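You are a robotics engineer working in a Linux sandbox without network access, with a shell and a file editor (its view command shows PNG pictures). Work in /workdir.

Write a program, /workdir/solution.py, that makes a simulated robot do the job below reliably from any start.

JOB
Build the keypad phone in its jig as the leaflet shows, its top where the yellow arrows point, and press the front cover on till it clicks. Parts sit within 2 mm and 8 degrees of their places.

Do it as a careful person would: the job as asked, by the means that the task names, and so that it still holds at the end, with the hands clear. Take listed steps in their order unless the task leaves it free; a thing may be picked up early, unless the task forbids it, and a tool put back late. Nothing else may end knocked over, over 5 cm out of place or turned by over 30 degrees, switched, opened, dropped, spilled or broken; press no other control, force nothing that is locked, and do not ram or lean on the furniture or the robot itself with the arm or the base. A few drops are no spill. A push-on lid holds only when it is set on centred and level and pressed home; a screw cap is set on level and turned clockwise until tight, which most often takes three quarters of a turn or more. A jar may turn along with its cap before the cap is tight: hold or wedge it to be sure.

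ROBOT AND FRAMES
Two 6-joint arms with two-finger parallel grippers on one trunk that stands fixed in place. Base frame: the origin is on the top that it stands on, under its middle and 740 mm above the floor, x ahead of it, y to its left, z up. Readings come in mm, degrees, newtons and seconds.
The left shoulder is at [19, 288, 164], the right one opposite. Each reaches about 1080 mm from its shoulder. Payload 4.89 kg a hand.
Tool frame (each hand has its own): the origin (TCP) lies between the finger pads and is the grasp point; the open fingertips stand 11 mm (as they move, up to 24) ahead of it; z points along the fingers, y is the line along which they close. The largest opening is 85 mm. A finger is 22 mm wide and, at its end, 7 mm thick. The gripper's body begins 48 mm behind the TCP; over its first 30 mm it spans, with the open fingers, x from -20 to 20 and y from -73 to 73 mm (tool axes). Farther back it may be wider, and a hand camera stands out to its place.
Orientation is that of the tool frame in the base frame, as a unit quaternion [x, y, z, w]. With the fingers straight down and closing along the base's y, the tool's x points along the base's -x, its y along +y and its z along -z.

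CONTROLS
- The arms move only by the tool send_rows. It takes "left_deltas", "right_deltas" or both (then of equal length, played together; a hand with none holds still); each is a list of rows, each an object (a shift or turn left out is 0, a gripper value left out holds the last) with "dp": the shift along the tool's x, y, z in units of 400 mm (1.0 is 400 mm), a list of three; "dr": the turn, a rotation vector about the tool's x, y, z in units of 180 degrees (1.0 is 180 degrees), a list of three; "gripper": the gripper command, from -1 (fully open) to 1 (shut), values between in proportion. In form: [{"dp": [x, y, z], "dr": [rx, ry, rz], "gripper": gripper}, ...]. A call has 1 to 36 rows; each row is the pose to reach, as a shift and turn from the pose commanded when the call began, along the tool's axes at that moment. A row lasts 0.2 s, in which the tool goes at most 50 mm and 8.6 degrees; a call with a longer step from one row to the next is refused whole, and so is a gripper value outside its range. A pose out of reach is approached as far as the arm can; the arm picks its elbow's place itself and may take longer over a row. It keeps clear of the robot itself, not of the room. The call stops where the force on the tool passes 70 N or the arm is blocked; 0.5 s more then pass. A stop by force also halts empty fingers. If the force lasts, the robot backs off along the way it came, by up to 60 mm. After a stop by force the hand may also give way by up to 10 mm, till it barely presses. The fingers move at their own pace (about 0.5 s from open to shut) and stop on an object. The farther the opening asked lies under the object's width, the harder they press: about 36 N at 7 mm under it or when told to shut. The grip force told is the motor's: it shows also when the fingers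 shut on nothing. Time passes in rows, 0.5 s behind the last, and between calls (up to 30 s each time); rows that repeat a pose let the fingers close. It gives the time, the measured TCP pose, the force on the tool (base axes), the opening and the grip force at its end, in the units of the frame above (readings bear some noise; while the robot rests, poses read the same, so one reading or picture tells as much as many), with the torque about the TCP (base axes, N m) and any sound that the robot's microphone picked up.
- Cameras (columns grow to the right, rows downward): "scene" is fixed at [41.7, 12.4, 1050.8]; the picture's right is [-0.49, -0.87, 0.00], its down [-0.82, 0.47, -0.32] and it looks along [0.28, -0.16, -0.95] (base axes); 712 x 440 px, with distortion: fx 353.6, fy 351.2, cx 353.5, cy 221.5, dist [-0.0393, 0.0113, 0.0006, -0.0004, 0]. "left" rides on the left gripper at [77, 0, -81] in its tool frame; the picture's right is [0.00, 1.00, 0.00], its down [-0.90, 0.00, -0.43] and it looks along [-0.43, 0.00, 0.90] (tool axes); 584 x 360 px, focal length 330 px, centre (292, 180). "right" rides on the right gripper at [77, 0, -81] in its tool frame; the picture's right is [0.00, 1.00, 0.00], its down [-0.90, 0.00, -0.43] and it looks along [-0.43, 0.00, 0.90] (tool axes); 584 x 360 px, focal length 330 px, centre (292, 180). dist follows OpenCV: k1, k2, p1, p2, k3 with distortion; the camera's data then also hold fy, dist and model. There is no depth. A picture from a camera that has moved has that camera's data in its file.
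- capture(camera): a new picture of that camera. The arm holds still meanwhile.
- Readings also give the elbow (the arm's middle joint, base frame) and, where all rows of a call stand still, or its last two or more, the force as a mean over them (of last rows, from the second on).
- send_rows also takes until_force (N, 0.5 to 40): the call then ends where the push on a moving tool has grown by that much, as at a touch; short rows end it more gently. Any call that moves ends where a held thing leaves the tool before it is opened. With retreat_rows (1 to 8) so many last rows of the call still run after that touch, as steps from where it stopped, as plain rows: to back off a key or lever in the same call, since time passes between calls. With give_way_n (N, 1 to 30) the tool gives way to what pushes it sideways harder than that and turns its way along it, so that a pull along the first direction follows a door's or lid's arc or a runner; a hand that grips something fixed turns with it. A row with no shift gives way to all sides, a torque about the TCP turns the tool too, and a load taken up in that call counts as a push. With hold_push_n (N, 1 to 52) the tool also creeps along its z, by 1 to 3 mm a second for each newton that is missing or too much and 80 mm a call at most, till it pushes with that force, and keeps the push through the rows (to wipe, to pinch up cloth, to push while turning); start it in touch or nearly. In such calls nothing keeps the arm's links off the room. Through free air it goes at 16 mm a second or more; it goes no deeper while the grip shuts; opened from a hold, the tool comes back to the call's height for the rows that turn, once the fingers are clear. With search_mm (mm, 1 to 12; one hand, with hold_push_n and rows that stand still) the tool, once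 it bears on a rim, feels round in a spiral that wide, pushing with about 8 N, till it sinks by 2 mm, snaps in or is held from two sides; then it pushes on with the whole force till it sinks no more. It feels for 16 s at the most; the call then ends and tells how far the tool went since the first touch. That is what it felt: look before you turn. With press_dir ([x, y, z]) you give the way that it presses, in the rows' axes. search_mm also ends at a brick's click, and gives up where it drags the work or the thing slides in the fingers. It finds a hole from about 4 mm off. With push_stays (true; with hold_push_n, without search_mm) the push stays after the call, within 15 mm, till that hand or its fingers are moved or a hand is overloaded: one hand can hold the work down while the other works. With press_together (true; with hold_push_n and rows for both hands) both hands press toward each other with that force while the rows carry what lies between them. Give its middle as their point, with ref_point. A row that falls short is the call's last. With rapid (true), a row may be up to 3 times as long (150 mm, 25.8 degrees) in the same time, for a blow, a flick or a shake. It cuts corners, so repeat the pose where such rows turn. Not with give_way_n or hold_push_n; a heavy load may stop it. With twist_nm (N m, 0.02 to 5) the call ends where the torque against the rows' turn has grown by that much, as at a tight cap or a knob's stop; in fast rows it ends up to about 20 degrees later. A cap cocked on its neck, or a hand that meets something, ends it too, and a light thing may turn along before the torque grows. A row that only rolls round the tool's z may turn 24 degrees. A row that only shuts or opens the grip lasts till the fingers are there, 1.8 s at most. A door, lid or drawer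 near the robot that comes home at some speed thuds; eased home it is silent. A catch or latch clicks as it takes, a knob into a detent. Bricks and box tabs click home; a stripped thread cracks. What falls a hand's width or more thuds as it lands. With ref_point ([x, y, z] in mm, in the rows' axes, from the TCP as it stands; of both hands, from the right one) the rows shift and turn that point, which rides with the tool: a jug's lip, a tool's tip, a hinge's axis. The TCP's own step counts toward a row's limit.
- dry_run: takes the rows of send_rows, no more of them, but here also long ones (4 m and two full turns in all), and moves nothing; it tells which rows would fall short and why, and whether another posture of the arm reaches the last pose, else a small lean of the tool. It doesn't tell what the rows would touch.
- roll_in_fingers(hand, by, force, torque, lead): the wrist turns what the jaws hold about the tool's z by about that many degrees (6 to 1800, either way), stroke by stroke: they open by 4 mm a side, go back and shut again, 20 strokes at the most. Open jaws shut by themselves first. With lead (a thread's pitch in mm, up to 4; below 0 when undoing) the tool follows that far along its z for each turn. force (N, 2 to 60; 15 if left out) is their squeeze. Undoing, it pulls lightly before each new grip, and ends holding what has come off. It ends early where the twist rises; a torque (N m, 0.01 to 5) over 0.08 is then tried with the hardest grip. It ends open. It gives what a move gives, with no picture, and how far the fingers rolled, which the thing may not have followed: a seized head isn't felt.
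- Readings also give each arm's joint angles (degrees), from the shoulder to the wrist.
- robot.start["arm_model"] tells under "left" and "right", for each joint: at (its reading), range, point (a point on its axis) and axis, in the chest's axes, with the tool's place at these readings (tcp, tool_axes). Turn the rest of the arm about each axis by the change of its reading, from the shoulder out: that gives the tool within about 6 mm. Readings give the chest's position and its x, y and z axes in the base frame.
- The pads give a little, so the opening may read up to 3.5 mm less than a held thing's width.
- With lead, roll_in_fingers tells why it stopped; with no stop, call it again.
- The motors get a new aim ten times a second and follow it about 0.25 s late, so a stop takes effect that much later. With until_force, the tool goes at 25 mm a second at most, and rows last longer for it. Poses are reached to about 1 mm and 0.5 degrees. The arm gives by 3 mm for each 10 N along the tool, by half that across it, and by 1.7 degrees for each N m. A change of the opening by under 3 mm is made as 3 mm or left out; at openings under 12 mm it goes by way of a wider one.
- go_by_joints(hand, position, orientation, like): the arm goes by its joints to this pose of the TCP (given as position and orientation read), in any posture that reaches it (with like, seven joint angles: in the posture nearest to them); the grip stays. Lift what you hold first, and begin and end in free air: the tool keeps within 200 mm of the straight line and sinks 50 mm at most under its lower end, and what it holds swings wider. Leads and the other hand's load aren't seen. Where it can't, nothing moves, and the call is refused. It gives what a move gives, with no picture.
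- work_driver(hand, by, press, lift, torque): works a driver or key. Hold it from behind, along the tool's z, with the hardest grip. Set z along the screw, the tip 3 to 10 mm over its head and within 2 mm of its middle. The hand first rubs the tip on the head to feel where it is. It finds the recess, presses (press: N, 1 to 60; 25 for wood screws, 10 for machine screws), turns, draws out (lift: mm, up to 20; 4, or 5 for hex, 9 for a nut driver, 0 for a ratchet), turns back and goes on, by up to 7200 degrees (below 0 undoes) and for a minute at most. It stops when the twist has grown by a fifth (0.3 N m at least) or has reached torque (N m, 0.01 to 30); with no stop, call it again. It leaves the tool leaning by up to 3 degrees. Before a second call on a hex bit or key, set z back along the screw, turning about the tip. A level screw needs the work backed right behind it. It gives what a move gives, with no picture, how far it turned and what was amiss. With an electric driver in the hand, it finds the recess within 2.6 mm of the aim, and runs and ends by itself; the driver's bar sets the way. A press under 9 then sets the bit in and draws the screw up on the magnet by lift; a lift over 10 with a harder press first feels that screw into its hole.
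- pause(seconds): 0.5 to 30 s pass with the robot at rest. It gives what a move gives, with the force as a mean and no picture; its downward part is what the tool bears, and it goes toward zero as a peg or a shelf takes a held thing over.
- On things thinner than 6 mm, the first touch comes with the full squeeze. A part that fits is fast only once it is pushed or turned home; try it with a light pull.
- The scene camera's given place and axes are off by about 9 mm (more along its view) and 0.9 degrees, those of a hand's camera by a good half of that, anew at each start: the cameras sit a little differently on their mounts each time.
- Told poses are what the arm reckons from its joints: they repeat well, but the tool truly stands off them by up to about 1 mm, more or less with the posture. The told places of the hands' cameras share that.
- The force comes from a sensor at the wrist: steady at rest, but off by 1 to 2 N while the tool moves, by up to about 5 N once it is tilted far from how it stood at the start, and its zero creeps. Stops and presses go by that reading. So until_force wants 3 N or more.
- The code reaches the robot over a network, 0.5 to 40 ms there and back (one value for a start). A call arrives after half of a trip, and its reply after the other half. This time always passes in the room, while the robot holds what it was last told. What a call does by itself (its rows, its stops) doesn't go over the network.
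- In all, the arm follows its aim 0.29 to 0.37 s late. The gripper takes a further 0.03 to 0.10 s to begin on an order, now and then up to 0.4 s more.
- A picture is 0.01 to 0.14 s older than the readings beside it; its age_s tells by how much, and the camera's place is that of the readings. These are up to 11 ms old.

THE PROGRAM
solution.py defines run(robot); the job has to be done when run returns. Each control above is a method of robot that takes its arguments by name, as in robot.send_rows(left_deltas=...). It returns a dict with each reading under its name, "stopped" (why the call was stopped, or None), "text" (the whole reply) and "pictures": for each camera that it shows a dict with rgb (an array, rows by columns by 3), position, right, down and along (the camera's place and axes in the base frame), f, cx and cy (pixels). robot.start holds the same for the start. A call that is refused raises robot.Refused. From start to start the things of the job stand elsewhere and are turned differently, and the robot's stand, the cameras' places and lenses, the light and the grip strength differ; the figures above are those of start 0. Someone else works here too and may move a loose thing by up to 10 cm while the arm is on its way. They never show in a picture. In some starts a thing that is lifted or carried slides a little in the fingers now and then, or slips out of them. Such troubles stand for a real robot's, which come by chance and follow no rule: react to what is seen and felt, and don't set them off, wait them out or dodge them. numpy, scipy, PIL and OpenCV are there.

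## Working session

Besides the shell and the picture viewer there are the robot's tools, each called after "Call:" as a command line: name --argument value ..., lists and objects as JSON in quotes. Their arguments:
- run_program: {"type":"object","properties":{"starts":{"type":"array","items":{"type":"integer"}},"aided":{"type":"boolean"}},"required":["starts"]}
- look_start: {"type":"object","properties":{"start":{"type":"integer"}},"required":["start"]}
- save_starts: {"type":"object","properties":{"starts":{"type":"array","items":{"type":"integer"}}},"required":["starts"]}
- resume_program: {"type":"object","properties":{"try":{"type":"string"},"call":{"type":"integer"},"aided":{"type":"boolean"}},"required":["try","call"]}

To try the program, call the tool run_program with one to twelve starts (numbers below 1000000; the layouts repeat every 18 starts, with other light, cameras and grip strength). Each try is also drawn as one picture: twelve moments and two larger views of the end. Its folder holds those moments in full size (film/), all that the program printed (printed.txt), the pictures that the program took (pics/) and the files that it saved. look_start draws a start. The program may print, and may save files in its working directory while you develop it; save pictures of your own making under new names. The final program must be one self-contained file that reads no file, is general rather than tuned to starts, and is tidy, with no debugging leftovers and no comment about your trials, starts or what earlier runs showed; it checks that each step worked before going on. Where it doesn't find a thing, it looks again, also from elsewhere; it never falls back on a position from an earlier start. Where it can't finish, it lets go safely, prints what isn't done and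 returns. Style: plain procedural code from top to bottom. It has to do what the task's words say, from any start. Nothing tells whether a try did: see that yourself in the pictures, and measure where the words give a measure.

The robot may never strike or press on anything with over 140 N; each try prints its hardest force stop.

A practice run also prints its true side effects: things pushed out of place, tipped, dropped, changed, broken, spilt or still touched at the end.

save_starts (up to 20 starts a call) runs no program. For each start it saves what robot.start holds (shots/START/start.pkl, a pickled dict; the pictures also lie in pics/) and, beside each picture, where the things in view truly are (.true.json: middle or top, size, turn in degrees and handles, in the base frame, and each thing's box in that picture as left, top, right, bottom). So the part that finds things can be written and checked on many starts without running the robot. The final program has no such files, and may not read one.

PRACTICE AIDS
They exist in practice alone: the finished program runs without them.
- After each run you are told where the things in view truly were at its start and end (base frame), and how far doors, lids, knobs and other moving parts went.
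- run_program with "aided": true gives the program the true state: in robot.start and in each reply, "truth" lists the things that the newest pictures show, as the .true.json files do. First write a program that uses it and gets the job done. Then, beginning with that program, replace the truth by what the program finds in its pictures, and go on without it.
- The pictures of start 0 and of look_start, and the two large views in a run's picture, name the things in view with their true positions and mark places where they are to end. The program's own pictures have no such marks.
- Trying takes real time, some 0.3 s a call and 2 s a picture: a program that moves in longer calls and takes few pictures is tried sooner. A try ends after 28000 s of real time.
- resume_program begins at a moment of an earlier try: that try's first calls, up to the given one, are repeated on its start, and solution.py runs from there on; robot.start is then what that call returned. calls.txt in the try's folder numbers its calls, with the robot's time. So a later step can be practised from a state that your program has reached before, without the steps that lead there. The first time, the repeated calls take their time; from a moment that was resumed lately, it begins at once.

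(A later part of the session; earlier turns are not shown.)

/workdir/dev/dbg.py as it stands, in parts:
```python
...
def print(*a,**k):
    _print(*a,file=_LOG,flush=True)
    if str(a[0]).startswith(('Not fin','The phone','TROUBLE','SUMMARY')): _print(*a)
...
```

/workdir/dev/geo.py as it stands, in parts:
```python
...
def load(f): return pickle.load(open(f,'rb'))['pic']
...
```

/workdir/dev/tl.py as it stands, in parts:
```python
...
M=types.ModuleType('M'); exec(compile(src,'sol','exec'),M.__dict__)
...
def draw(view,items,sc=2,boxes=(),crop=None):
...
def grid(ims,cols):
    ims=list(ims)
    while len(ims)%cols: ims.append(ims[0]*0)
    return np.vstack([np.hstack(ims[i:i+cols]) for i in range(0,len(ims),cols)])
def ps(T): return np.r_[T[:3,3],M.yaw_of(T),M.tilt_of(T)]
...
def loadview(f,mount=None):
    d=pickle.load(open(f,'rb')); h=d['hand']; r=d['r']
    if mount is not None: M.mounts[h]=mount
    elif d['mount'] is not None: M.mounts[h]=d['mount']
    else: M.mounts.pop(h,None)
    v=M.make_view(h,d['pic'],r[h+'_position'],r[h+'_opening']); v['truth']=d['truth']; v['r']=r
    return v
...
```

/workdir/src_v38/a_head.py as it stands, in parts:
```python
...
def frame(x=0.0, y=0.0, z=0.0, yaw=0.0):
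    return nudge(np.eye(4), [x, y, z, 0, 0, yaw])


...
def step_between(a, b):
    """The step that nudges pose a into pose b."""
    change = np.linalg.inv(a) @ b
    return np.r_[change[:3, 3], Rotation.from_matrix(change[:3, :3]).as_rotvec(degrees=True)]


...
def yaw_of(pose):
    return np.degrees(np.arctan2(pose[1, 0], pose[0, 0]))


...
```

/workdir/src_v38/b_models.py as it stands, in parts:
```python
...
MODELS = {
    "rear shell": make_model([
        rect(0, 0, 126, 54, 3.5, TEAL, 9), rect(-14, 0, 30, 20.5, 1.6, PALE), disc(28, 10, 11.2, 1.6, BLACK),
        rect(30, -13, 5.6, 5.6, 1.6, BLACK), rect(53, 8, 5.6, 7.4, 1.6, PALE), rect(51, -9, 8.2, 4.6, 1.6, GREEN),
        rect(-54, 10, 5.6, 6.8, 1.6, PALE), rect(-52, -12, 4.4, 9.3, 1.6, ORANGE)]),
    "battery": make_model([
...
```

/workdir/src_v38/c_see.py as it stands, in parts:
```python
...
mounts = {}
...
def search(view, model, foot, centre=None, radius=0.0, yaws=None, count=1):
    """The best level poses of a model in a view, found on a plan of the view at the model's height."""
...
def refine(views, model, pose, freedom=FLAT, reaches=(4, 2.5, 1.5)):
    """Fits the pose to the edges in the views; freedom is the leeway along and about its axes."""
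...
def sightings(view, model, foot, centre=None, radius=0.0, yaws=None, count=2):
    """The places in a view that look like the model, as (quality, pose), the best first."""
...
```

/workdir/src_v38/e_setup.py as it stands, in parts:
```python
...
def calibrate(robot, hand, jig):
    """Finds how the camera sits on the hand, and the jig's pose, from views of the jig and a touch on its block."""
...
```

Call:
run_program --starts '[63,54,55,56,57,58,59,60,61,62]' --aided true

```text
start 63: the program ran to its end; ended at 1171 s after 1257 calls; force stops 0; side effects: none; picture: runs/039_start63/film.png
truly, at the start (base frame, mm): rear shell middle [95.0, 121.0, 19.0], turned -87.0 degrees; flat battery middle [56.0, 290.0, 16.0], turned -87.0 degrees; torch lamp middle [187.0, 171.0, 16.0], turned -87.0 degrees; headphone socket middle [185.0, 221.0, 16.0], turned -87.0 degrees; charging socket middle [182.0, 271.0, 16.0], turned -87.0 degrees; main board middle [91.0, 201.0, 14.0], turned -87.0 degrees; display middle [141.0, -218.0, 15.0], turned -87.0 degrees; call key strip middle [145.0, -279.0, 16.0], turned -87.0 degrees; number keypad middle [216.0, -213.0, 16.0], turned -87.0 degrees; front cover middle [171.0, -136.0, 10.0], turned -87.0 degrees; leaflet middle [479.0, 104.0, 133.0], turned -84.0 degrees; parts board middle [195.0, -196.0, 7.0], turned -87.0 degrees
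truly, at the end (base frame, mm): rear shell middle [222.0, 0.0, 28.0], turned -90.0 degrees; main board middle [222.0, 1.0, 31.0], turned -91.0 degrees; display middle [245.0, 1.0, 32.0], turned -91.0 degrees; call key strip middle [212.0, 1.0, 34.0], turned -90.0 degrees; number keypad middle [184.0, 1.0, 34.0], turned -91.0 degrees; front cover middle [222.0, 1.0, 31.0], turned -90.0 degrees; parts board middle [195.0, -196.0, 7.0], turned -86.0 degrees; parts board middle [115.0, 213.0, 7.0], turned -87.0 degrees; leaflet middle [479.0, 104.0, 133.0], turned -84.0 degrees
The phone is built and its cover has clicked home.

start 54: the program ran to its end; ended at 878 s after 772 calls; force stops 0; side effects: none; picture: runs/039_start54/film.png
truly, at the start (base frame, mm): rear shell middle [263.0, 45.0, 19.0], turned -83.0 degrees; flat battery middle [213.0, 211.0, 16.0], turned -83.0 degrees; round loudspeaker middle [274.0, 243.0, 16.0], turned -83.0 degrees; main board middle [254.0, 125.0, 14.0], turned -83.0 degrees; display middle [245.0, -350.0, 15.0], turned -94.0 degrees; call key strip middle [241.0, -411.0, 16.0], turned -94.0 degrees; number keypad middle [320.0, -355.0, 16.0], turned -94.0 degrees; front cover middle [285.0, -272.0, 10.0], turned -94.0 degrees; leaflet middle [590.0, -148.0, 133.0], turned -89.0 degrees; parts board middle [277.0, 138.0, 7.0], turned -83.0 degrees; parts board middle [301.0, -335.0, 7.0], turned -94.0 degrees
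truly, at the end (base frame, mm): rear shell middle [322.0, -100.0, 28.0], turned -90.0 degrees; main board middle [322.0, -101.0, 31.0], turned -90.0 degrees; display middle [345.0, -101.0, 32.0], turned -90.0 degrees; call key strip middle [311.0, -101.0, 34.0], turned -90.0 degrees; number keypad middle [283.0, -101.0, 34.0], turned -90.0 degrees; front cover middle [322.0, -100.0, 31.0], turned -90.0 degrees; leaflet middle [590.0, -148.0, 133.0], turned -89.0 degrees; parts board middle [277.0, 138.0, 7.0], turned -83.0 degrees; parts board middle [301.0, -335.0, 7.0], turned -94.0 degrees
The phone is built and its cover has clicked home.

start 55: the program ran to its end; ended at 900 s after 747 calls; force stops 0; side effects: none; picture: runs/039_start55/film.png
truly, at the start (base frame, mm): rear shell middle [261.0, 66.0, 19.0], turned -60.0 degrees; flat battery middle [151.0, 199.0, 16.0], turned -60.0 degrees; round loudspeaker middle [195.0, 253.0, 16.0], turned -60.0 degrees; square camera middle [217.0, 214.0, 16.0], turned -61.0 degrees; torch lamp middle [321.0, 153.0, 16.0], turned -60.0 degrees; headphone socket middle [297.0, 196.0, 16.0], turned -60.0 degrees; vibration motor middle [247.0, 283.0, 16.0], turned -61.0 degrees; main board middle [222.0, 136.0, 14.0], turned -60.0 degrees; display middle [238.0, -260.0, 15.0], turned -99.0 degrees; call key strip middle [228.0, -321.0, 16.0], turned -99.0 degrees; number keypad middle [312.0, -272.0, 16.0], turned -99.0 degrees; front cover middle [286.0, -187.0, 10.0], turned -99.0 degrees; leaflet middle [548.0, 18.0, 133.0], turned -91.0 degrees; parts board middle [295.0, -251.0, 7.0], turned -99.0 degrees; parts board middle [238.0, 158.0, 7.0], turned -61.0 degrees
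truly, at the end (base frame, mm): rear shell middle [322.0, -50.0, 28.0], turned -90.0 degrees; main board middle [322.0, -50.0, 31.0], turned -90.0 degrees; display middle [345.0, -51.0, 32.0], turned -90.0 degrees; call key strip middle [312.0, -50.0, 34.0], turned -90.0 degrees; number keypad middle [284.0, -50.0, 34.0], turned -90.0 degrees; front cover middle [322.0, -50.0, 31.0], turned -90.0 degrees; leaflet middle [548.0, 18.0, 133.0], turned -91.0 degrees; parts board middle [295.0, -251.0, 7.0], turned -99.0 degrees; parts board middle [238.0, 158.0, 7.0], turned -61.0 degrees
The phone is built and its cover has clicked home.

start 56: the program ran to its end; ended at 1223 s after 1041 calls; force stops 0; side effects: none; picture: runs/039_start56/film.png
truly, at the start (base frame, mm): rear shell middle [256.0, 26.0, 19.0], turned -88.0 degrees; flat battery middle [221.0, 195.0, 16.0], turned -88.0 degrees; round loudspeaker middle [285.0, 222.0, 16.0], turned -88.0 degrees; main board middle [253.0, 106.0, 14.0], turned -88.0 degrees; display middle [233.0, -340.0, 15.0], turned -83.0 degrees; number keypad middle [308.0, -330.0, 16.0], turned -83.0 degrees; front cover middle [261.0, -233.0, 10.0], turned 85.0 degrees; leaflet middle [567.0, -58.0, 133.0], turned -96.0 degrees; parts board middle [278.0, 116.0, 7.0], turned -88.0 degrees
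truly, at the end (base frame, mm): rear shell middle [322.0, -100.0, 28.0], turned -90.0 degrees; main board middle [322.0, -101.0, 31.0], turned -90.0 degrees; display middle [346.0, -101.0, 32.0], turned -90.0 degrees; call key strip middle [312.0, -101.0, 34.0], turned -90.0 degrees; number keypad middle [284.0, -101.0, 34.0], turned -90.0 degrees; front cover middle [322.0, -100.0, 31.0], turned -90.0 degrees; leaflet middle [567.0, -58.0, 133.0], turned -96.0 degrees; parts board middle [278.0, 116.0, 7.0], turned -88.0 degrees; parts board middle [285.0, -315.0, 7.0], turned -83.0 degrees
The phone is built and its cover has clicked home.

start 57: the program ran to its end; ended at 52 s after 38 calls; force stops 0; side effects: none; picture: runs/039_start57/film.png
truly, at the start (base frame, mm): rear shell middle [210.0, 144.0, 19.0], turned -98.0 degrees; flat battery middle [203.0, 317.0, 16.0], turned -98.0 degrees; round loudspeaker middle [270.0, 333.0, 16.0], turned -98.0 degrees; main board middle [221.0, 224.0, 14.0], turned -98.0 degrees; display middle [185.0, -203.0, 15.0], turned -97.0 degrees; call key strip middle [177.0, -265.0, 16.0], turned -97.0 degrees; number keypad middle [259.0, -212.0, 16.0], turned -97.0 degrees; front cover middle [295.0, -112.0, 10.0], turned 79.0 degrees; leaflet middle [585.0, -29.0, 133.0], turned -99.0 degrees; parts board middle [241.0, -192.0, 7.0], turned -97.0 degrees
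truly, at the end (base frame, mm): rear shell middle [210.0, 144.0, 19.0], turned -98.0 degrees; flat battery middle [203.0, 317.0, 16.0], turned -98.0 degrees; round loudspeaker middle [270.0, 333.0, 16.0], turned -98.0 degrees; torch lamp middle [310.0, 176.0, 16.0], turned -98.0 degrees; main board middle [221.0, 224.0, 14.0], turned -98.0 degrees; display middle [185.0, -203.0, 15.0], turned -97.0 degrees; earpiece middle [252.0, -273.0, 15.0], turned -97.0 degrees; call key strip middle [177.0, -265.0, 16.0], turned -97.0 degrees; number keypad middle [259.0, -212.0, 16.0], turned -97.0 degrees; front cover middle [295.0, -112.0, 10.0], turned 79.0 degrees; parts board middle [241.0, -192.0, 7.0], turned -97.0 degrees; leaflet middle [585.0, -29.0, 133.0], turned -99.0 degrees; parts board middle [247.0, 230.0, 7.0], turned -98.0 degrees
Not finished: the jig's block was not felt. Still to be fitted: ['rear shell', 'battery', 'loudspeaker', 'camera', 'torch', 'headphone socket', 'charging socket', 'motor', 'main board', 'display', 'earpiece', 'call key strip', 'keypad', 'front cover']

start 58: the program ran to its end; ended at 1028 s after 871 calls; force stops 0; side effects: none; picture: runs/039_start58/film.png
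truly, at the start (base frame, mm): rear shell middle [221.0, 86.0, 19.0], turned -78.0 degrees; flat battery middle [157.0, 246.0, 16.0], turned -78.0 degrees; round loudspeaker middle [216.0, 284.0, 16.0], turned -78.0 degrees; vibration motor middle [275.0, 296.0, 16.0], turned -78.0 degrees; main board middle [205.0, 164.0, 14.0], turned -78.0 degrees; display middle [194.0, -264.0, 15.0], turned -111.0 degrees; call key strip middle [172.0, -322.0, 16.0], turned -111.0 degrees; number keypad middle [264.0, -290.0, 16.0], turned -111.0 degrees; front cover middle [282.0, -194.0, 10.0], turned -75.0 degrees; leaflet middle [543.0, -141.0, 133.0], turned -93.0 degrees; parts board middle [252.0, -267.0, 7.0], turned -111.0 degrees
truly, at the end (base frame, mm): rear shell middle [272.0, -51.0, 28.0], turned -90.0 degrees; main board middle [272.0, -51.0, 31.0], turned -90.0 degrees; display middle [296.0, -51.0, 32.0], turned -90.0 degrees; call key strip middle [262.0, -51.0, 34.0], turned -90.0 degrees; number keypad middle [234.0, -51.0, 34.0], turned -90.0 degrees; front cover middle [272.0, -51.0, 31.0], turned -90.0 degrees; parts board middle [252.0, -267.0, 7.0], turned -111.0 degrees; parts board middle [227.0, 179.0, 7.0], turned -78.0 degrees; leaflet middle [543.0, -141.0, 133.0], turned -93.0 degrees
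The phone is built and its cover has clicked home.

start 59: the program ran to its end; ended at 880 s after 748 calls; force stops 0; side effects: none; picture: runs/039_start59/film.png
truly, at the start (base frame, mm): rear shell middle [214.0, 119.0, 19.0], turned -84.0 degrees; flat battery middle [168.0, 285.0, 16.0], turned -84.0 degrees; round loudspeaker middle [230.0, 316.0, 16.0], turned -84.0 degrees; square camera middle [234.0, 271.0, 16.0], turned -84.0 degrees; torch lamp middle [304.0, 173.0, 16.0], turned -84.0 degrees; headphone socket middle [300.0, 223.0, 16.0], turned -84.0 degrees; vibration motor middle [290.0, 322.0, 16.0], turned -84.0 degrees; main board middle [206.0, 198.0, 14.0], turned -84.0 degrees; display middle [227.0, -273.0, 15.0], turned -90.0 degrees; call key strip middle [227.0, -335.0, 16.0], turned -90.0 degrees; number keypad middle [302.0, -273.0, 16.0], turned -90.0 degrees; front cover middle [347.0, -152.0, 11.0], turned -50.0 degrees; leaflet middle [572.0, -69.0, 133.0], turned -91.0 degrees; parts board middle [282.0, -255.0, 7.0], turned -90.0 degrees
truly, at the end (base frame, mm): rear shell middle [272.0, -50.0, 28.0], turned -90.0 degrees; main board middle [273.0, -51.0, 31.0], turned -90.0 degrees; display middle [296.0, -51.0, 32.0], turned -90.0 degrees; call key strip middle [262.0, -51.0, 34.0], turned -91.0 degrees; number keypad middle [234.0, -51.0, 34.0], turned -91.0 degrees; front cover middle [272.0, -50.0, 31.0], turned -90.0 degrees; parts board middle [282.0, -255.0, 7.0], turned -90.0 degrees; parts board middle [230.0, 211.0, 7.0], turned -84.0 degrees; leaflet middle [572.0, -69.0, 133.0], turned -91.0 degrees
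The phone is built and its cover has clicked home.

start 60: the program ran to its end; ended at 1029 s after 853 calls; force stops 0; side effects: none; picture: runs/039_start60/film.png
truly, at the start (base frame, mm): rear shell middle [195.0, 9.0, 19.0], turned -87.0 degrees; flat battery middle [155.0, 177.0, 16.0], turned -87.0 degrees; round loudspeaker middle [219.0, 205.0, 16.0], turned -87.0 degrees; square camera middle [221.0, 160.0, 16.0], turned -87.0 degrees; torch lamp middle [287.0, 59.0, 16.0], turned -87.0 degrees; headphone socket middle [284.0, 109.0, 16.0], turned -87.0 degrees; charging socket middle [282.0, 159.0, 16.0], turned -87.0 degrees; vibration motor middle [279.0, 209.0, 16.0], turned -87.0 degrees; main board middle [190.0, 88.0, 14.0], turned -87.0 degrees; display middle [262.0, -353.0, 15.0], turned -72.0 degrees; earpiece middle [352.0, -390.0, 15.0], turned -72.0 degrees; call key strip middle [281.0, -412.0, 16.0], turned -72.0 degrees; number keypad middle [334.0, -330.0, 16.0], turned -72.0 degrees; front cover middle [253.0, -253.0, 10.0], turned -107.0 degrees; leaflet middle [583.0, -147.0, 133.0], turned -95.0 degrees; parts board middle [309.0, -319.0, 7.0], turned -72.0 degrees
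truly, at the end (base frame, mm): rear shell middle [322.0, -100.0, 28.0], turned -90.0 degrees; main board middle [321.0, -99.0, 31.0], turned -90.0 degrees; display middle [344.0, -99.0, 32.0], turned -90.0 degrees; call key strip middle [311.0, -100.0, 34.0], turned -90.0 degrees; number keypad middle [283.0, -100.0, 34.0], turned -90.0 degrees; front cover middle [322.0, -100.0, 31.0], turned -90.0 degrees; leaflet middle [583.0, -147.0, 133.0], turned -95.0 degrees; parts board middle [309.0, -319.0, 7.0], turned -72.0 degrees; parts board middle [215.0, 100.0, 7.0], turned -87.0 degrees
The phone is built and its cover has clicked home.

start 61: the program ran to its end; ended at 1297 s after 1097 calls; force stops 0; side effects: none; picture: runs/039_start61/film.png
truly, at the start (base frame, mm): rear shell middle [256.0, 100.0, 19.0], turned -65.0 degrees; flat battery middle [156.0, 241.0, 16.0], turned -65.0 degrees; round loudspeaker middle [204.0, 291.0, 16.0], turned -65.0 degrees; square camera middle [223.0, 250.0, 16.0], turned -65.0 degrees; torch lamp middle [322.0, 181.0, 16.0], turned -65.0 degrees; vibration motor middle [259.0, 317.0, 16.0], turned -65.0 degrees; main board middle [222.0, 172.0, 14.0], turned -65.0 degrees; display middle [190.0, -284.0, 15.0], turned -98.0 degrees; call key strip middle [182.0, -346.0, 16.0], turned -98.0 degrees; number keypad middle [265.0, -294.0, 16.0], turned -98.0 degrees; front cover middle [282.0, -187.0, 10.0], turned 100.0 degrees; leaflet middle [510.0, -180.0, 133.0], turned -93.0 degrees; parts board middle [247.0, -274.0, 7.0], turned -98.0 degrees
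truly, at the end (base frame, mm): rear shell middle [272.0, -50.0, 28.0], turned -90.0 degrees; main board middle [273.0, -51.0, 31.0], turned -90.0 degrees; display middle [296.0, -51.0, 32.0], turned -90.0 degrees; call key strip middle [263.0, -51.0, 34.0], turned -90.0 degrees; number keypad middle [235.0, -51.0, 34.0], turned -90.0 degrees; front cover middle [272.0, -50.0, 31.0], turned -90.0 degrees; parts board middle [247.0, -274.0, 7.0], turned -98.0 degrees; leaflet middle [510.0, -180.0, 133.0], turned -93.0 degrees; parts board middle [240.0, 192.0, 7.0], turned -65.0 degrees
The phone is built and its cover has clicked home.

start 62: the program ran to its end; ended at 956 s after 808 calls; force stops 0; side effects: none; picture: runs/039_start62/film.png
truly, at the start (base frame, mm): rear shell middle [299.0, 24.0, 19.0], turned -91.0 degrees; flat battery middle [272.0, 194.0, 16.0], turned -91.0 degrees; round loudspeaker middle [338.0, 218.0, 16.0], turned -91.0 degrees; square camera middle [337.0, 173.0, 16.0], turned -91.0 degrees; torch lamp middle [395.0, 67.0, 16.0], turned -91.0 degrees; headphone socket middle [396.0, 117.0, 16.0], turned -91.0 degrees; vibration motor middle [398.0, 217.0, 16.0], turned -91.0 degrees; main board middle [300.0, 104.0, 14.0], turned -91.0 degrees; display middle [220.0, -290.0, 15.0], turned -103.0 degrees; earpiece middle [280.0, -367.0, 15.0], turned -103.0 degrees; call key strip middle [207.0, -351.0, 16.0], turned -103.0 degrees; number keypad middle [293.0, -307.0, 16.0], turned -103.0 degrees; front cover middle [272.0, -220.0, 10.0], turned -103.0 degrees; leaflet middle [581.0, -203.0, 133.0], turned -90.0 degrees; parts board middle [278.0, -285.0, 7.0], turned -103.0 degrees; parts board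 middle [326.0, 113.0, 7.0], turned -91.0 degrees
truly, at the end (base frame, mm): rear shell middle [322.0, -100.0, 28.0], turned -90.0 degrees; main board middle [322.0, -100.0, 31.0], turned -90.0 degrees; display middle [345.0, -100.0, 32.0], turned -90.0 degrees; call key strip middle [312.0, -100.0, 34.0], turned -90.0 degrees; number keypad middle [284.0, -100.0, 34.0], turned -91.0 degrees; front cover middle [322.0, -100.0, 31.0], turned -90.0 degrees; parts board middle [278.0, -285.0, 7.0], turned -103.0 degrees; parts board middle [326.0, 113.0, 7.0], turned -91.0 degrees; leaflet middle [581.0, -203.0, 133.0], turned -90.0 degrees
The phone is built and its cover has clicked home.
```

```bash
cd /workdir; python3 dev/st.py 'runs/039*' 1
```

```text
039_start54 OK | front cover: G c1.35 c1.25 c1.25 DROP c-0.15
039_start55 OK | front cover: G c1.55 c1.55 c1.45 DROP c0.25
039_start56 OK | main board: G h4.01 h4.11 h4.11 h3.91 h3.81 G h3.91 h4.11 h4.11 h4.01 h3.71 G h3.61 h3.91 h3.81 h3.81 h0.41 G h3.91 h4.21 h3.91 h3.91 h-0.09 | display: G DROP G | front cover: G c1.15 c1.25 DROP c1.25 DROP c0.15
039_start57 FAIL Not finished: the jig's block was not felt. Still to be fitted: ['r | 
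039_start58 OK | charging socket: G aside G | call key strip: G aside G h-0.41 | front cover: G c1.35 c1.45 c1.25 DROP c-0.05
039_start59 OK | charging socket: unseen G | front cover: G c1.25 c1.55 DROP c1.45 DROP c0.05
039_start60 OK | rear shell: G aside G | camera: G aside G | charging socket: unseen G | earpiece: G DROP unseen around G | front cover: G c1.15 c1.15 DROP c1.15 DROP c-0.25
039_start61 OK | rear shell: G DROP G | charging socket: unseen G DROP | main board: G DROP G DROP NOPICK G NOPICK DRAG G NOPICK G NOPICK DRAG G NOPICK G aside G | call key strip: G30) aside G | front cover: G c1.15 c1.25 c1.05 DROP c0.05
039_start62 OK | loudspeaker: G h1.37 h1.47 h-0.03 | camera: G DROP | charging socket: G DROP h2.27 h0.17 | front cover: G c1.35 c1.45 c0.25
039_start63 OK | battery: G-15) aside G | loudspeaker: G45) NOPICK G45) aside G | torch: G aside G | motor: G aside G | main board: G DROP G | call key strip: G aside G | front cover: G c1.45 c1.45 c1.65 DROP c-0.05
rear shell        pickz +0.26/0.22 q0.80 seatz -0.05 [-0.2 +0.3] slide 0.00 ncc 0.94 err mean [ 0.07  0.12 -0.12 -0.02] max [0.51 0.32 0.41 0.31]
battery           pickz +0.27/0.26 q0.87 seatz +0.12 [+0.0 +0.4] slide 0.00 ncc 0.95 err mean [-0.03  0.22  0.2  -0.3 ] max [0.5  0.63 0.5  0.64]
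loudspeaker       pickz -0.05/0.28 q0.12 seatz -0.03 [-0.1 +1.4] slide 0.00 ncc 0.98 err mean [0.11 0.   0.01 0.21] max [0.58 0.68 0.49 0.81]
camera            pickz -0.03/0.24 q0.73 seatz -0.03 [-0.2 +0.2] slide 0.00 ncc 0.91 err mean [-0.09  0.06  0.1   0.02] max [1.22 0.45 0.54 2.26]
torch             pickz -0.15/0.49 q0.49 seatz -0.03 [-0.4 +0.3] slide 0.00 ncc 0.82 err mean [ 0.1  -0.03  0.45 -0.19] max [0.69 0.62 0.95 1.27]
headphone socket  pickz -0.08/0.20 q0.77 seatz -0.13 [-0.3 +0.2] slide 0.25 ncc 0.89 err mean [-0.86 -0.15  0.57 -0.79] max [1.3  0.52 1.14 2.07]
charging socket   pickz +0.30/0.44 q0.67 seatz +0.07 [-0.3 +2.3] slide 0.00 ncc 0.92 err mean [-0.1   0.12  0.07  0.56] max [1.33 0.39 0.4  2.03]
motor             pickz +0.03/0.23 q0.74 seatz +0.07 [-0.2 +0.2] slide 0.25 ncc 0.94 err mean [-0.06  0.07  0.01 -0.25] max [0.79 0.81 0.74 1.13]
main board        pickz +0.21/0.39 q0.72 seatz +0.31 [-0.4 +4.0] slide 0.00 ncc 0.91 err mean [ 0.46 -0.05 -0.12 -0.13] max [1.39 0.36 0.31 0.48]
display           pickz +0.09/0.31 q0.62 seatz -0.10 [-0.2 +0.1] slide 0.00 ncc 0.98 err mean [ 0.08 -0.16  0.1  -0.01] max [0.75 0.58 0.62 0.38]
earpiece          pickz +0.17/0.34 q0.81 seatz -0.13 [-0.3 +0.1] slide 0.00 ncc 0.97 err mean [ 0.47 -0.25 -0.09 -0.16] max [0.73 1.55 0.48 1.67]
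call key strip    pickz +0.47/0.52 q0.61 seatz -0.01 [-0.2 +0.7] slide 0.00 ncc 0.94 err mean [ 0.23 -0.28 -0.05  0.05] max [1.2  0.89 0.73 0.38]
keypad            pickz +0.21/0.25 q0.61 seatz -0.21 [-0.3 +0.1] slide 0.00 ncc 0.96 err mean [0.16 0.14 0.06 0.06] max [0.6  0.28 0.52 0.41]
front cover       pickz +0.11/0.26 q0.77 seatz +1.35 [+1.1 +1.6] slide 0.25 ncc 0.57 err mean [ 0.39 -0.25  1.14 -0.1 ] max [0.83 1.49 1.27 0.31]
```

```bash
cd /workdir; cat runs/039_start57/log.txt | cut -c1-250; tail -12 runs/039_start57/calls.txt | cut -c1-300; ls runs/039_start57
```

```text
Not finished: the jig's block was not felt. Still to be fitted: ['rear shell', 'battery', 'loudspeaker', 'camera', 'torch', 'headphone socket', 'charging socket', 'motor', 'main board', 'display', 'earpiece', 'call key strip', 'keypad', 'front cover'
27 33.4 s send_rows
28 33.5 s capture
29 33.5 s dry_run
30 35.2 s send_rows
31 35.2 s capture
32 35.3 s dry_run
33 37.8 s send_rows
34 37.8 s capture
35 42.8 s send_rows
36 44.2 s send_rows
37 50.5 s send_rows
38 51.7 s send_rows
calls.txt
film
film.png
log.txt
pics
printed.txt
solution.py
v000_.pkl
v001_calibrate.pkl
v002_calibrate.pkl
v003_calibrate.pkl
v004_calibrate.pkl
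v005_calibrate.pkl
v006_calibrate.pkl
v007_calibrate.pkl
v008_calibrate.pkl
v009_calibrate.pkl
```

```bash
cd /workdir; awk '/----------- main board/,/----------- display/' runs/039_start56/log.txt | cut -c1-200 | grep -v best_fit | head -60
```

```text
[462] ----------- main board
[465 v93] look_at_support <-2.39 0.31 22.00 | 0.2 t0.0>  TRUE [253.0, 106.0, 14.0] 2 t0 z[13.0, 16.0]
[471 v94] examine main board guess <253.20 105.70 12.59 | 1.8 t0.0> -> <253.50 105.59 12.49 | 1.8 t0.0>  TRUE [253.0, 106.0, 14.0] 2 t0 z[13.0, 16.0]
[473 v96] reach_for (0, 0) 
[476 v96] feel_top main board 0.22 F [1.4, 0.7, 0.2] TRUE [253.0, 106.0, 14.0] 2 t0 z[13.0, 16.0] 
      refine: hand-frame shift [-0.05 -0.14] yaw -0.0 q 0.79
[483 v97] lower err [ 0.24  0.45 -0.42] yaw 0.04 F [1.1, 0.6, 0.2] 
[483 v97] straddle 0 over -0.4 
[485 v97] grasp True 48.8 
[485 v96] pick <-0.26 0.00 -18.90 | 0.0 t0.0> opening 48.8 f 15.5  TRUE [253.0, 106.0, 15.0] 2 t1 z[13.0, 16.0]
[491 v99] has_slid False (0.00, 0.96) opening 48.8 at <317.37 -98.33 46.20 | -1.1 t0.3> TRUE [318.0, -98.0, 48.0] -1 t1 z[46.0, 50.0] 
[494 v99] lower err [-0.28 -0.03  4.11] yaw 0.19 F [1.2, 1.3, 0.9] 
[499 v99] feel_top main board 4.01 F [1.4, 0.7, 0.4] TRUE [319.0, -100.0, 35.0] 1 t0 z[33.0, 36.0] 
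[500 v99] press_home main board False 
[506 v99] examine main board guess <319.63 -99.67 29.00 | 0.3 t0.0> -> <319.66 -99.70 32.90 | 0.6 t0.0>  TRUE [319.0, -100.0, 35.0] 1 t0 z[33.0, 36.0]
[511 v101] feel_top main board 4.11 F [1.0, 1.3, 0.7] TRUE [320.0, -100.0, 35.0] 1 t0 z[33.0, 36.0] 
[517 v101] feel_top main board 4.11 F [1.0, 0.8, 0.8] TRUE [319.0, -100.0, 35.0] 1 t0 z[33.0, 36.0] 
[518 v101] press_home main board False 
[524 v101] examine main board guess <319.63 -99.67 29.00 | 0.3 t0.0> -> <319.07 -99.49 32.92 | 0.6 t0.0>  TRUE [319.0, -100.0, 35.0] 1 t0 z[33.0, 36.0]
[527 v103] look_at_support <-3.89 0.34 22.00 | -0.4 t0.0>  TRUE [319.0, -100.0, 35.0] 1 t0 z[33.0, 36.0]
[530 v104] feel_top main board 3.91 F [0.8, 0.8, 1.4] TRUE [319.0, -100.0, 35.0] 1 t0 z[33.0, 36.0] 
[536 v104] feel_top main board 3.81 F [1.3, 0.7, 0.8] TRUE [317.0, -100.0, 35.0] 0 t0 z[33.0, 36.0] 
[537 v104] press_home main board False 
[543 v104] examine main board guess <318.13 -99.64 29.00 | -0.4 t0.0> -> <317.49 -100.05 32.56 | -0.2 t0.0>  TRUE [317.0, -100.0, 35.0] 0 t0 z[33.0, 36.0]
[546 v106] look_at_support <-3.91 0.53 22.00 | 0.0 t0.0>  TRUE [317.0, -100.0, 35.0] 0 t0 z[33.0, 36.0]
[548 v107] reach_for (0, 0) 
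[551 v107] feel_top main board 0.34 F [1.2, 0.6, 0.8] TRUE [317.0, -100.0, 35.0] 0 t0 z[33.0, 36.0] 
      refine: hand-frame shift [-0.34 -0.25] yaw -0.1 q 0.75
[562 v108] lower err [ 0.35  0.19 -0.42] yaw 0.05 F [1.0, 0.8, -0.3] 
[562 v108] straddle 0 over -0.4 
[564 v108] grasp True 48.8 
[564 v107] pick <-0.35 0.00 -18.90 | 0.0 t0.0> opening 48.8 f 17.6  TRUE [317.0, -100.0, 35.0] 0 t0 z[33.0, 36.0]
[568 v110] has_slid False (0.00, 0.98) opening 48.8 at <315.88 -97.92 46.10 | -1.1 t0.2> TRUE [316.0, -98.0, 48.0] -1 t0 z[47.0, 49.0] 
[571 v110] lower err [0.14 0.26 4.11] yaw 0.08 F [0.9, 0.7, 0.8] 
[576 v110] feel_top main board 3.91 F [0.5, 0.6, 1.1] TRUE [319.0, -99.0, 35.0] 0 t0 z[33.0, 36.0] 
[577 v110] press_home main board False 
[583 v110] examine main board guess <318.11 -99.46 29.00 | 0.0 t0.0> -> <318.45 -99.24 32.89 | 0.1 t0.0>  TRUE [318.0, -99.0, 35.0] 0 t0 z[33.0, 36.0]
[588 v112] feel_top main board 4.11 F [0.6, 0.2, 1.0] TRUE [319.0, -99.0, 35.0] 0 t0 z[33.0, 36.0] 
[594 v112] feel_top main board 4.11 F [0.9, 0.6, 1.0] TRUE [318.0, -99.0, 35.0] 0 t0 z[33.0, 36.0] 
[595 v112] press_home main board False 
[601 v112] examine main board guess <318.11 -99.46 29.00 | 0.0 t0.0> -> <317.79 -99.50 32.63 | 0.1 t0.0>  TRUE [318.0, -99.0, 35.0] 0 t0 z[33.0, 36.0]
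[604 v114] look_at_support <-4.40 -0.07 22.00 | -0.2 t0.0>  TRUE [318.0, -99.0, 35.0] 0 t0 z[33.0, 36.0]
[607 v115] feel_top main board 4.01 F [0.4, 0.1, 0.5] TRUE [318.0, -99.0, 35.0] 0 t0 z[33.0, 36.0] 
[613 v115] feel_top main board 3.71 F [0.7, 1.0, 1.1] TRUE [317.0, -102.0, 35.0] 0 t0 z[33.0, 36.0] 
[614 v115] press_home main board False 
[620 v115] examine main board guess <317.62 -100.06 29.00 | -0.1 t0.0> -> <316.67 -101.61 33.04 | -0.0 t0.0>  TRUE [317.0, -102.0, 35.0] 0 t0 z[33.0, 36.0]
[623 v117] look_at_support <-3.08 0.43 22.00 | 0.1 t0.0>  TRUE [317.0, -102.0, 35.0] 0 t0 z[33.0, 36.0]
[625 v118] reach_for (0, 0) 
[628 v118] feel_top main board 0.16 F [0.7, 0.2, 0.8] TRUE [317.0, -102.0, 35.0] 0 t0 z[33.0, 36.0] 
      refine: hand-frame shift [-0.1  -0.08] yaw 0.0 q 0.77
[633 v119] lower err [-0.06  0.19 -0.12] yaw -0.02 F [0.5, 0.3, 0.0] 
[633 v119] straddle 0 over -0.1 
[635 v119] grasp True 48.8 
[635 v118] pick <0.02 0.00 -19.20 | 0.0 t0.1> opening 48.8 f 15.6  TRUE [317.0, -102.0, 35.0] 0 t0 z[33.0, 36.0]
[639 v121] has_slid False (0.00, 0.98) opening 48.8 at <316.40 -98.40 46.70 | -1.0 t0.3> TRUE [316.0, -98.0, 48.0] -1 t1 z[46.0, 50.0] 
[646 v121] lower err [0.33 0.26 4.51] yaw 0.28 F [1.2, 0.8, 0.8] 
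[651 v121] feel_top main board 3.61 F [0.7, 0.5, 0.9] TRUE [319.0, -99.0, 35.0] 0 t0 z[33.0, 36.0] 
[652 v121] press_home main board False 
[658 v121] examine main board guess <318.93 -99.56 29.00 | 0.2 t0.0> -> <319.24 -99.46 32.94 | 0.3 t0.0>  TRUE [319.0, -99.0, 35.0] 0 t0 z[33.0, 36.0]
[663 v123] feel_top main board 3.91 F [0.5, 0.4, 0.8] TRUE [319.0, -99.0, 35.0] 0 t0 z[33.0, 36.0] 
```

```bash
cd /workdir; python3 - <<'E'
import re,glob
for run in sorted(glob.glob('runs/039*'))+sorted(glob.glob('runs/025*')):
    L=open(run+'/log.txt').read(); out=[]
    for m in re.finditer(r'----------- (.*?)\n(.*?)(?=\[\d+\] -----------|\Z)',L,re.S):
        n,b=m.groups(); k=re.search(r'look_at_support <(\S+) (\S+) \S+ \| (\S+)',b)
        if k and n not in('rear shell','front cover'): out.append(('| ' if n in('display',) else '')+'%4.1f,%4.1f'%(float(k[1]),float(k[2])))
    print(run[5:],' '.join(out))
E
cd dev; cat > t36.py <<'E'
from tl import *
run='../runs/039_start56'
m,j,p,w,n,first,sol=pickle.load(open(run+'/state_main_board.pkl','rb'))
for k in sol: M.MODELS[k]['solids']=sol[k]
v=loadview(glob.glob(run+'/v093*')[0]); model=M.MODELS['rear shell']; P=j[v['hand']]@p['rear shell']
print(ps(P)); r=M.refine([v],model,P,[1,1,0,0,0,1],(3,2,1.5)); print(ps(r))
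cv2.imwrite('/tmp/a.png',grid([draw(v,[(model,P)],2)[:,250:900],draw(v,[(model,r)],2)[:,250:900]],2))
E
python3 t36.py
```

```text
039_start54 -0.1, 0.3 -0.1, 0.5 -0.0,-0.3 -0.2,-0.4  0.2,-0.3 -0.6,-0.4 -0.5,-0.4 -0.7, 0.1 | -0.4, 0.2  0.4,-0.5  0.6,-0.2  0.1,-0.3
039_start55  0.4,-0.1 -0.6,-0.0 -0.3, 0.6  0.5, 0.4  0.6, 0.3 -0.5, 0.3 -0.6, 1.1 -0.4, 0.4 | -0.8, 0.0 -0.8, 0.2 -0.2,-0.6 -0.4,-0.7
039_start56  0.2, 0.2  0.4, 0.1  0.3, 0.3  0.3, 0.4  0.5, 0.3  0.3, 0.5 -1.1, 1.5 -2.4, 0.3 |  0.8,-0.0  0.3, 0.1  0.6,-0.2  0.7,-0.2
039_start57 
039_start58 -0.5,-0.2 -0.1, 0.5 -0.0, 0.3 -0.0, 0.2  0.1, 0.4 -0.7, 0.5 -0.8, 0.9 -0.6, 0.2 | -0.6, 0.4 -0.1,-0.2 -0.0,-0.1  0.4,-1.1
039_start59  0.1, 0.1  0.2, 0.3  0.4, 0.5 -0.5, 0.3  0.3, 0.2 -0.8, 0.6 -0.3, 0.7 -0.3, 0.4 |  0.5, 0.6  0.6, 0.6  0.6,-0.1  0.7,-0.5
039_start60  0.0,-0.5  0.1, 0.1  0.4,-0.0 -0.1,-0.1  0.6,-0.1  0.6,-0.1 -0.5, 0.6 -0.5,-0.2 | -0.5,-0.1 -0.1,-0.4  0.5, 0.6  0.4, 0.3
039_start61  0.1, 0.5  0.1, 0.6  0.1,-0.0 -0.4, 0.2  0.5, 0.1 -0.1, 0.4  0.1, 0.3  0.4, 0.6 |  1.1, 1.0  1.0, 1.1  0.9,-0.5  1.1,-0.3
039_start62  0.1,-0.2  0.3,-0.3  0.5, 0.4  0.4, 0.1  0.7, 0.3  0.5, 0.7  0.3, 1.0 -0.6, 0.6 |  0.2, 0.4 -0.2, 0.4  0.3,-0.2  0.4,-0.2
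039_start63 -0.0, 0.2 -0.3, 0.4 -0.2, 0.5  0.4, 0.6  0.6, 0.5 -0.3, 0.6 -0.3, 1.1 -0.5, 0.6 | -0.1, 0.5 -0.3, 0.2  0.0, 0.5 -0.2, 0.5
025_start2 -0.1,-0.5 -0.0,-0.2  0.2, 0.5 -0.1, 0.4
025_start23 -0.2,-0.2 -0.2,-0.1  0.2, 0.3  0.2, 0.4  0.6, 0.6 -0.3, 0.0 -0.6, 0.7 -0.0, 0.6 |  0.1, 0.8  0.7, 0.4  0.5,-0.1  0.6,-0.4
025_start27  0.2,-0.0  0.4, 0.7  0.7, 0.1
025_start28  0.2,-0.1  0.3,-0.4 -0.7, 0.5 -0.3, 0.5  0.2, 0.6 -0.0, 0.6 -0.6, 1.4 -0.5, 0.4 | -0.1,-0.1 -0.1, 0.0 -0.2,-0.0  0.0,-0.0
025_start30  0.1,-0.1  0.6,-0.3 -0.0, 0.6  0.3, 0.4  0.4, 0.3 -0.5, 0.7 -0.7, 1.0 -1.6, 0.6 | -1.1, 1.1 -1.1, 0.6 -0.4,-0.2 -0.5,-0.0
025_start31  0.1, 0.1  0.2, 0.3  0.1, 0.5  0.1, 0.8  0.5, 0.4 -0.1, 0.7 -0.5, 1.1 -0.3, 0.3 |  0.2, 0.4  0.2, 0.3  0.1, 0.9  0.1, 0.7
025_start32  0.2, 0.3  0.5, 0.3  0.4, 0.2  0.2, 0.6  0.6, 0.4 -0.7, 0.9 -0.3, 1.6  0.2, 0.5 | -0.0, 0.2  0.2,-0.3 -0.0,-0.0  0.0, 0.1
025_start33  0.3, 0.2  0.5, 0.5  0.2,-0.8  0.3,-0.8  0.5,-0.8 -0.6,-0.1 -0.8,-0.3 -0.1,-0.1 | -0.2, 0.5 -0.3, 0.5 -0.2, 0.7 -0.3, 0.5
025_start34  0.2,-0.6  0.2, 0.0  0.3, 0.6  0.4, 0.7  0.5, 0.6  0.3, 0.5 -0.8, 1.0 -0.8, 0.9 | -0.5, 0.8  0.2, 0.4  0.7, 0.2  0.9, 0.1
025_start7  0.4, 0.0  0.4, 0.3  0.3, 0.3  0.2, 0.5  0.6, 0.3 -0.7, 0.8 -0.7, 0.5 -0.3,-0.1 | -0.5,-0.9 -0.6,-0.6 -0.2, 0.3  0.1, 0.2
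[320.96 -98.45  21.7    0.96   0.  ]
[319.63 -99.67  21.7    0.27   0.  ]
```

View /tmp/a.png

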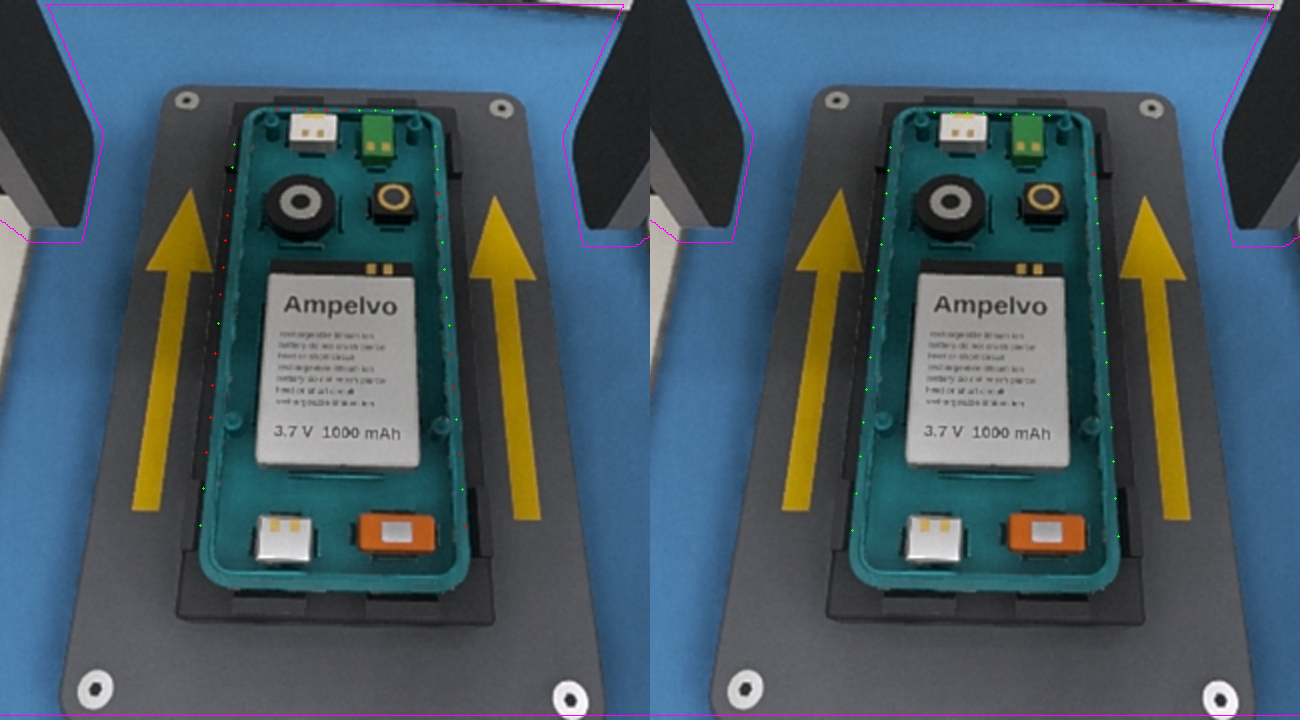

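```bash
cd /workdir/dev; cat > t37.py <<'E'
from tl import *
import re,os
R=[]
for run in sorted(glob.glob('../runs/039*')+glob.glob('../runs/025*')+glob.glob('../runs/02[234]*')):
    if not os.path.exists(run+'/state_display.pkl'): continue
    S=pickle.load(open(run+'/state_main_board.pkl','rb'))
    if len(S)<7: continue
    m,j,p,w,n,first,sol=S
    for k in sol:
        if k in M.MODELS: M.MODELS[k]['solids']=sol[k]
    L=open(run+'/log.txt').read()
    k=re.search(r'----------- main board\n.*? v(\d+)\] look_at_support <(\S+) (\S+) \S+ \| (\S+)',L); b=re.search(r'----------- display\n.*?look_at_support <(\S+) (\S+) \S+ \| (\S+)',L)
    if not k or not b: continue
    f=glob.glob(run+'/v%03d*'%int(k[1]))[0]; v=loadview(f); J=j[v['hand']]; mid=J@M.frame(z=22)
    row=[[float(x) for x in b.groups()],[float(x) for x in k.groups()[1:]]]
    for fr,re_ in (([1,1,0,0,0,1],(3,2,1.5)),([1,1,0,0,0,1],(2,1.5)),([.3,.3,0,0,0,.3],(2,1.5))):
        row.append(M.step_between(mid,M.refine([v],M.MODELS['rear shell'],mid,fr,re_))[[0,1,5]])
    R.append(row)
R=np.array(R); print(len(R),'board',R[:,0].mean(0),R[:,0].std(0))
for i in range(1,5):
    for c in (9,0.6):
        d=np.clip(R[:,i],-c,c)-R[:,0]; print(i,c,'mean',d.mean(0),'rms',np.sqrt((d**2).mean(0)),'max',abs(d).max(0))
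print('mid',np.sqrt((R[:,0]**2).mean(0)),abs(R[:,0]).max(0))
E
python3 t37.py
cat > t38.py <<'E'
from tl import *
run='../runs/039_start57'
vs=[loadview(f) for f in sorted(glob.glob(run+'/v*'))]
jig=M.sightings(vs[0],M.JIG,0)[0]; print(jig[0],ps(jig[1])); jig=M.frame(*jig[1][:2,3],0,M.yaw_of(jig[1]))
it=iter(vs[1:]); M.look_from=lambda *a:next(it)
def mv(robot,hand,*g,**k): print('move',[ps(x) for x in g],k); return True
M.move=mv
try: M.calibrate(None,'left',jig)
except Exception as e: print(e)
print(M.step_between(M.TOLD_MOUNT,M.mounts['left']))
E
python3 t38.py; cd ..; grep -h calibrate runs/039*/log.txt runs/025*/log.txt | cut -c1-140
```

```text
24 board [-0.25  0.34 -0.17] [0.52 0.44 0.23]
1 9 mean [-0.28  0.02  0.15] rms [0.74 0.32 0.26] max [3.14 0.77 0.7 ]
1 0.6 mean [-0.13 -0.01  0.15] rms [0.47 0.33 0.26] max [1.35 0.77 0.7 ]
2 9 mean [-0.12 -0.03  0.1 ] rms [0.49 0.36 0.29] max [1.23 0.78 0.69]
2 0.6 mean [-0.09 -0.04  0.1 ] rms [0.49 0.37 0.29] max [1.23 0.78 0.69]
3 9 mean [-0.11 -0.05  0.13] rms [0.49 0.38 0.27] max [1.22 0.77 0.7 ]
3 0.6 mean [-0.09 -0.06  0.13] rms [0.49 0.39 0.27] max [1.22 0.77 0.7 ]
4 9 mean [-0.09 -0.07  0.14] rms [0.48 0.37 0.27] max [1.19 0.77 0.68]
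4 0.6 mean [-0.07 -0.08  0.14] rms [0.48 0.37 0.27] max [1.19 0.77 0.68]
mid [0.58 0.56 0.28] [1.08 1.05 0.7 ]
0.7616752362977522 [319.11   6.11  16.58  -0.48   0.11]
move [array([322.57,   0.47,  80.  ,  -0.  ,   0.  ]), array([322.57,   0.47,  75.82,  -0.  ,   0.  ])] {'opening': 30, 'hold': 1}
move [array([322.57,   0.47,  47.82,  -0.  ,   0.  ])] {'pace': 1.0, 'until_force': 4}
the jig's block was not felt
[-7.51  4.16  1.98  0.15  0.18 -0.46]
[38 v1] calibrate ('left', '<321.86 -99.92 -0.10 | -0.0 t0.0>', array([-1.15, -9.13, -5.12])) 
[90 v15] calibrate ('right', '<322.05 -99.70 0.30 | 0.0 t0.0>', array([-9.76, -0.6 ,  7.25])) 
[38 v1] calibrate ('left', '<321.95 -50.03 -0.10 | -0.0 t0.0>', array([-2.78,  1.1 , -4.08])) 
[91 v16] calibrate ('right', '<321.60 -50.34 -0.20 | 0.1 t0.0>', array([ 3.26, -2.42, -2.81])) 
[38 v1] calibrate ('left', '<321.92 -99.89 -0.10 | -0.0 t0.0>', array([ 3.47, -0.64, -6.22])) 
[90 v15] calibrate ('right', '<322.02 -99.98 -0.30 | 0.0 t0.0>', array([ 1.63,  0.5 , -1.12])) 
[38 v1] calibrate ('left', '<272.25 -50.05 0.30 | 0.1 t0.0>', array([ 1.29,  1.43, -0.58])) 
[90 v15] calibrate ('right', '<272.14 -49.87 -0.00 | -0.0 t0.0>', array([  0.13,  -2.38, -12.92])) 
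[38 v1] calibrate ('left', '<272.38 -49.37 0.20 | -0.0 t0.0>', array([ 6.57,  0.4 , -6.68])) 
[90 v15] calibrate ('right', '<272.06 -49.98 -0.20 | 0.0 t0.0>', array([-5.76, -5.74, -0.69])) 
[38 v1] calibrate ('left', '<321.95 -100.50 0.30 | -0.0 t0.0>', array([ 3.68,  2.7 , -6.21])) 
[90 v15] calibrate ('right', '<321.90 -100.33 -0.10 | -0.2 t0.0>', array([-1.83,  2.79, -2.9 ])) 
[38 v1] calibrate ('left', '<272.11 -50.13 0.70 | 0.0 t0.0>', array([-6.44,  3.32,  6.59])) 
[90 v15] calibrate ('right', '<271.79 -50.12 -0.50 | -0.1 t0.0>', array([-0.4 ,  1.71,  6.26])) 
[38 v1] calibrate ('left', '<322.43 -100.74 0.20 | -0.1 t0.0>', array([ 5.47,  3.77, -3.03])) 
[90 v15] calibrate ('right', '<322.52 -100.03 -0.00 | 0.0 t0.0>', array([-2.13, -3.96, -7.77])) 
[38 v1] calibrate ('left', '<222.38 -0.35 0.40 | 0.1 t0.0>', array([-1.8 , -1.59, -2.37])) 
[90 v15] calibrate ('right', '<221.87 -0.15 -0.10 | -0.1 t0.0>', array([ 12.54,   0.42, -10.87])) 
[38 v1] calibrate ('left', '<321.34 -99.98 -0.30 | -0.0 t0.0>', array([  2.97,  -2.26, -10.41])) 
[91 v16] calibrate ('right', '<321.82 -99.90 -0.20 | 0.1 t0.0>', array([ 3.69, -0.03, -3.48])) 
[38 v1] calibrate ('left', '<272.23 -50.29 -0.30 | -0.0 t0.0>', array([ 4.48, -6.96,  5.63])) 
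[91 v16] calibrate ('right', '<272.64 -49.98 0.30 | -0.1 t0.0>', array([-5.11, -7.31,  0.66])) 
[38 v1] calibrate ('left', '<221.74 -0.05 0.20 | 0.0 t0.0>', array([ 0.3 , -0.52, -4.07])) 
[91 v16] calibrate ('right', '<222.07 0.33 0.60 | -0.0 t0.0>', array([-1.17,  3.9 , -7.83])) 
[38 v1] calibrate ('left', '<322.14 0.01 -0.20 | -0.0 t0.0>', array([-2.16, -0.24,  5.33])) 
[91 v16] calibrate ('right', '<321.70 -0.25 -0.30 | 0.1 t0.0>', array([-2.3 , -0.31,  5.57])) 
[38 v1] calibrate ('left', '<322.57 -99.62 0.80 | 0.1 t0.0>', array([-4.64, -3.2 , -0.85])) 
[91 v16] calibrate ('right', '<322.41 -100.01 0.10 | 0.1 t0.0>', array([-4.2 ,  1.19, -1.04])) 
[38 v1] calibrate ('left', '<322.01 -100.36 -0.00 | 0.1 t0.0>', array([-0.61, -0.14, -1.08])) 
[91 v16] calibrate ('right', '<321.08 -100.28 -0.80 | 0.1 t0.0>', array([ 2.84,  2.96, -5.13])) 
[38 v1] calibrate ('left', '<322.62 -100.08 0.20 | 0.1 t0.0>', array([-1.66, -4.7 ,  7.78])) 
[91 v16] calibrate ('right', '<322.47 -100.59 -0.00 | -0.1 t0.0>', array([ 2.76, -3.06,  7.13])) 
[38 v1] calibrate ('left', '<322.34 -50.09 0.40 | 0.0 t0.0>', array([-1.79, -3.1 , -2.42])) 
[91 v16] calibrate ('right', '<321.99 -49.98 -0.00 | 0.1 t0.0>', array([ 3.07, -3.41, -0.79])) 
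[38 v1] calibrate ('left', '<322.12 -100.30 -0.10 | -0.1 t0.0>', array([-1.7 , -5.77, 12.58])) 
[91 v16] calibrate ('right', '<321.64 -100.40 -0.70 | 0.1 t0.0>', array([-1.06,  4.36, -0.93])) 
[38 v1] calibrate ('left', '<270.91 -50.28 -0.00 | -0.1 t0.0>', array([-0.9 ,  4.62, -3.57])) 
[91 v16] calibrate ('right', '<272.23 -49.96 -0.00 | 0.0 t0.0>', array([-1.97, -2.35,  5.46])) 
```

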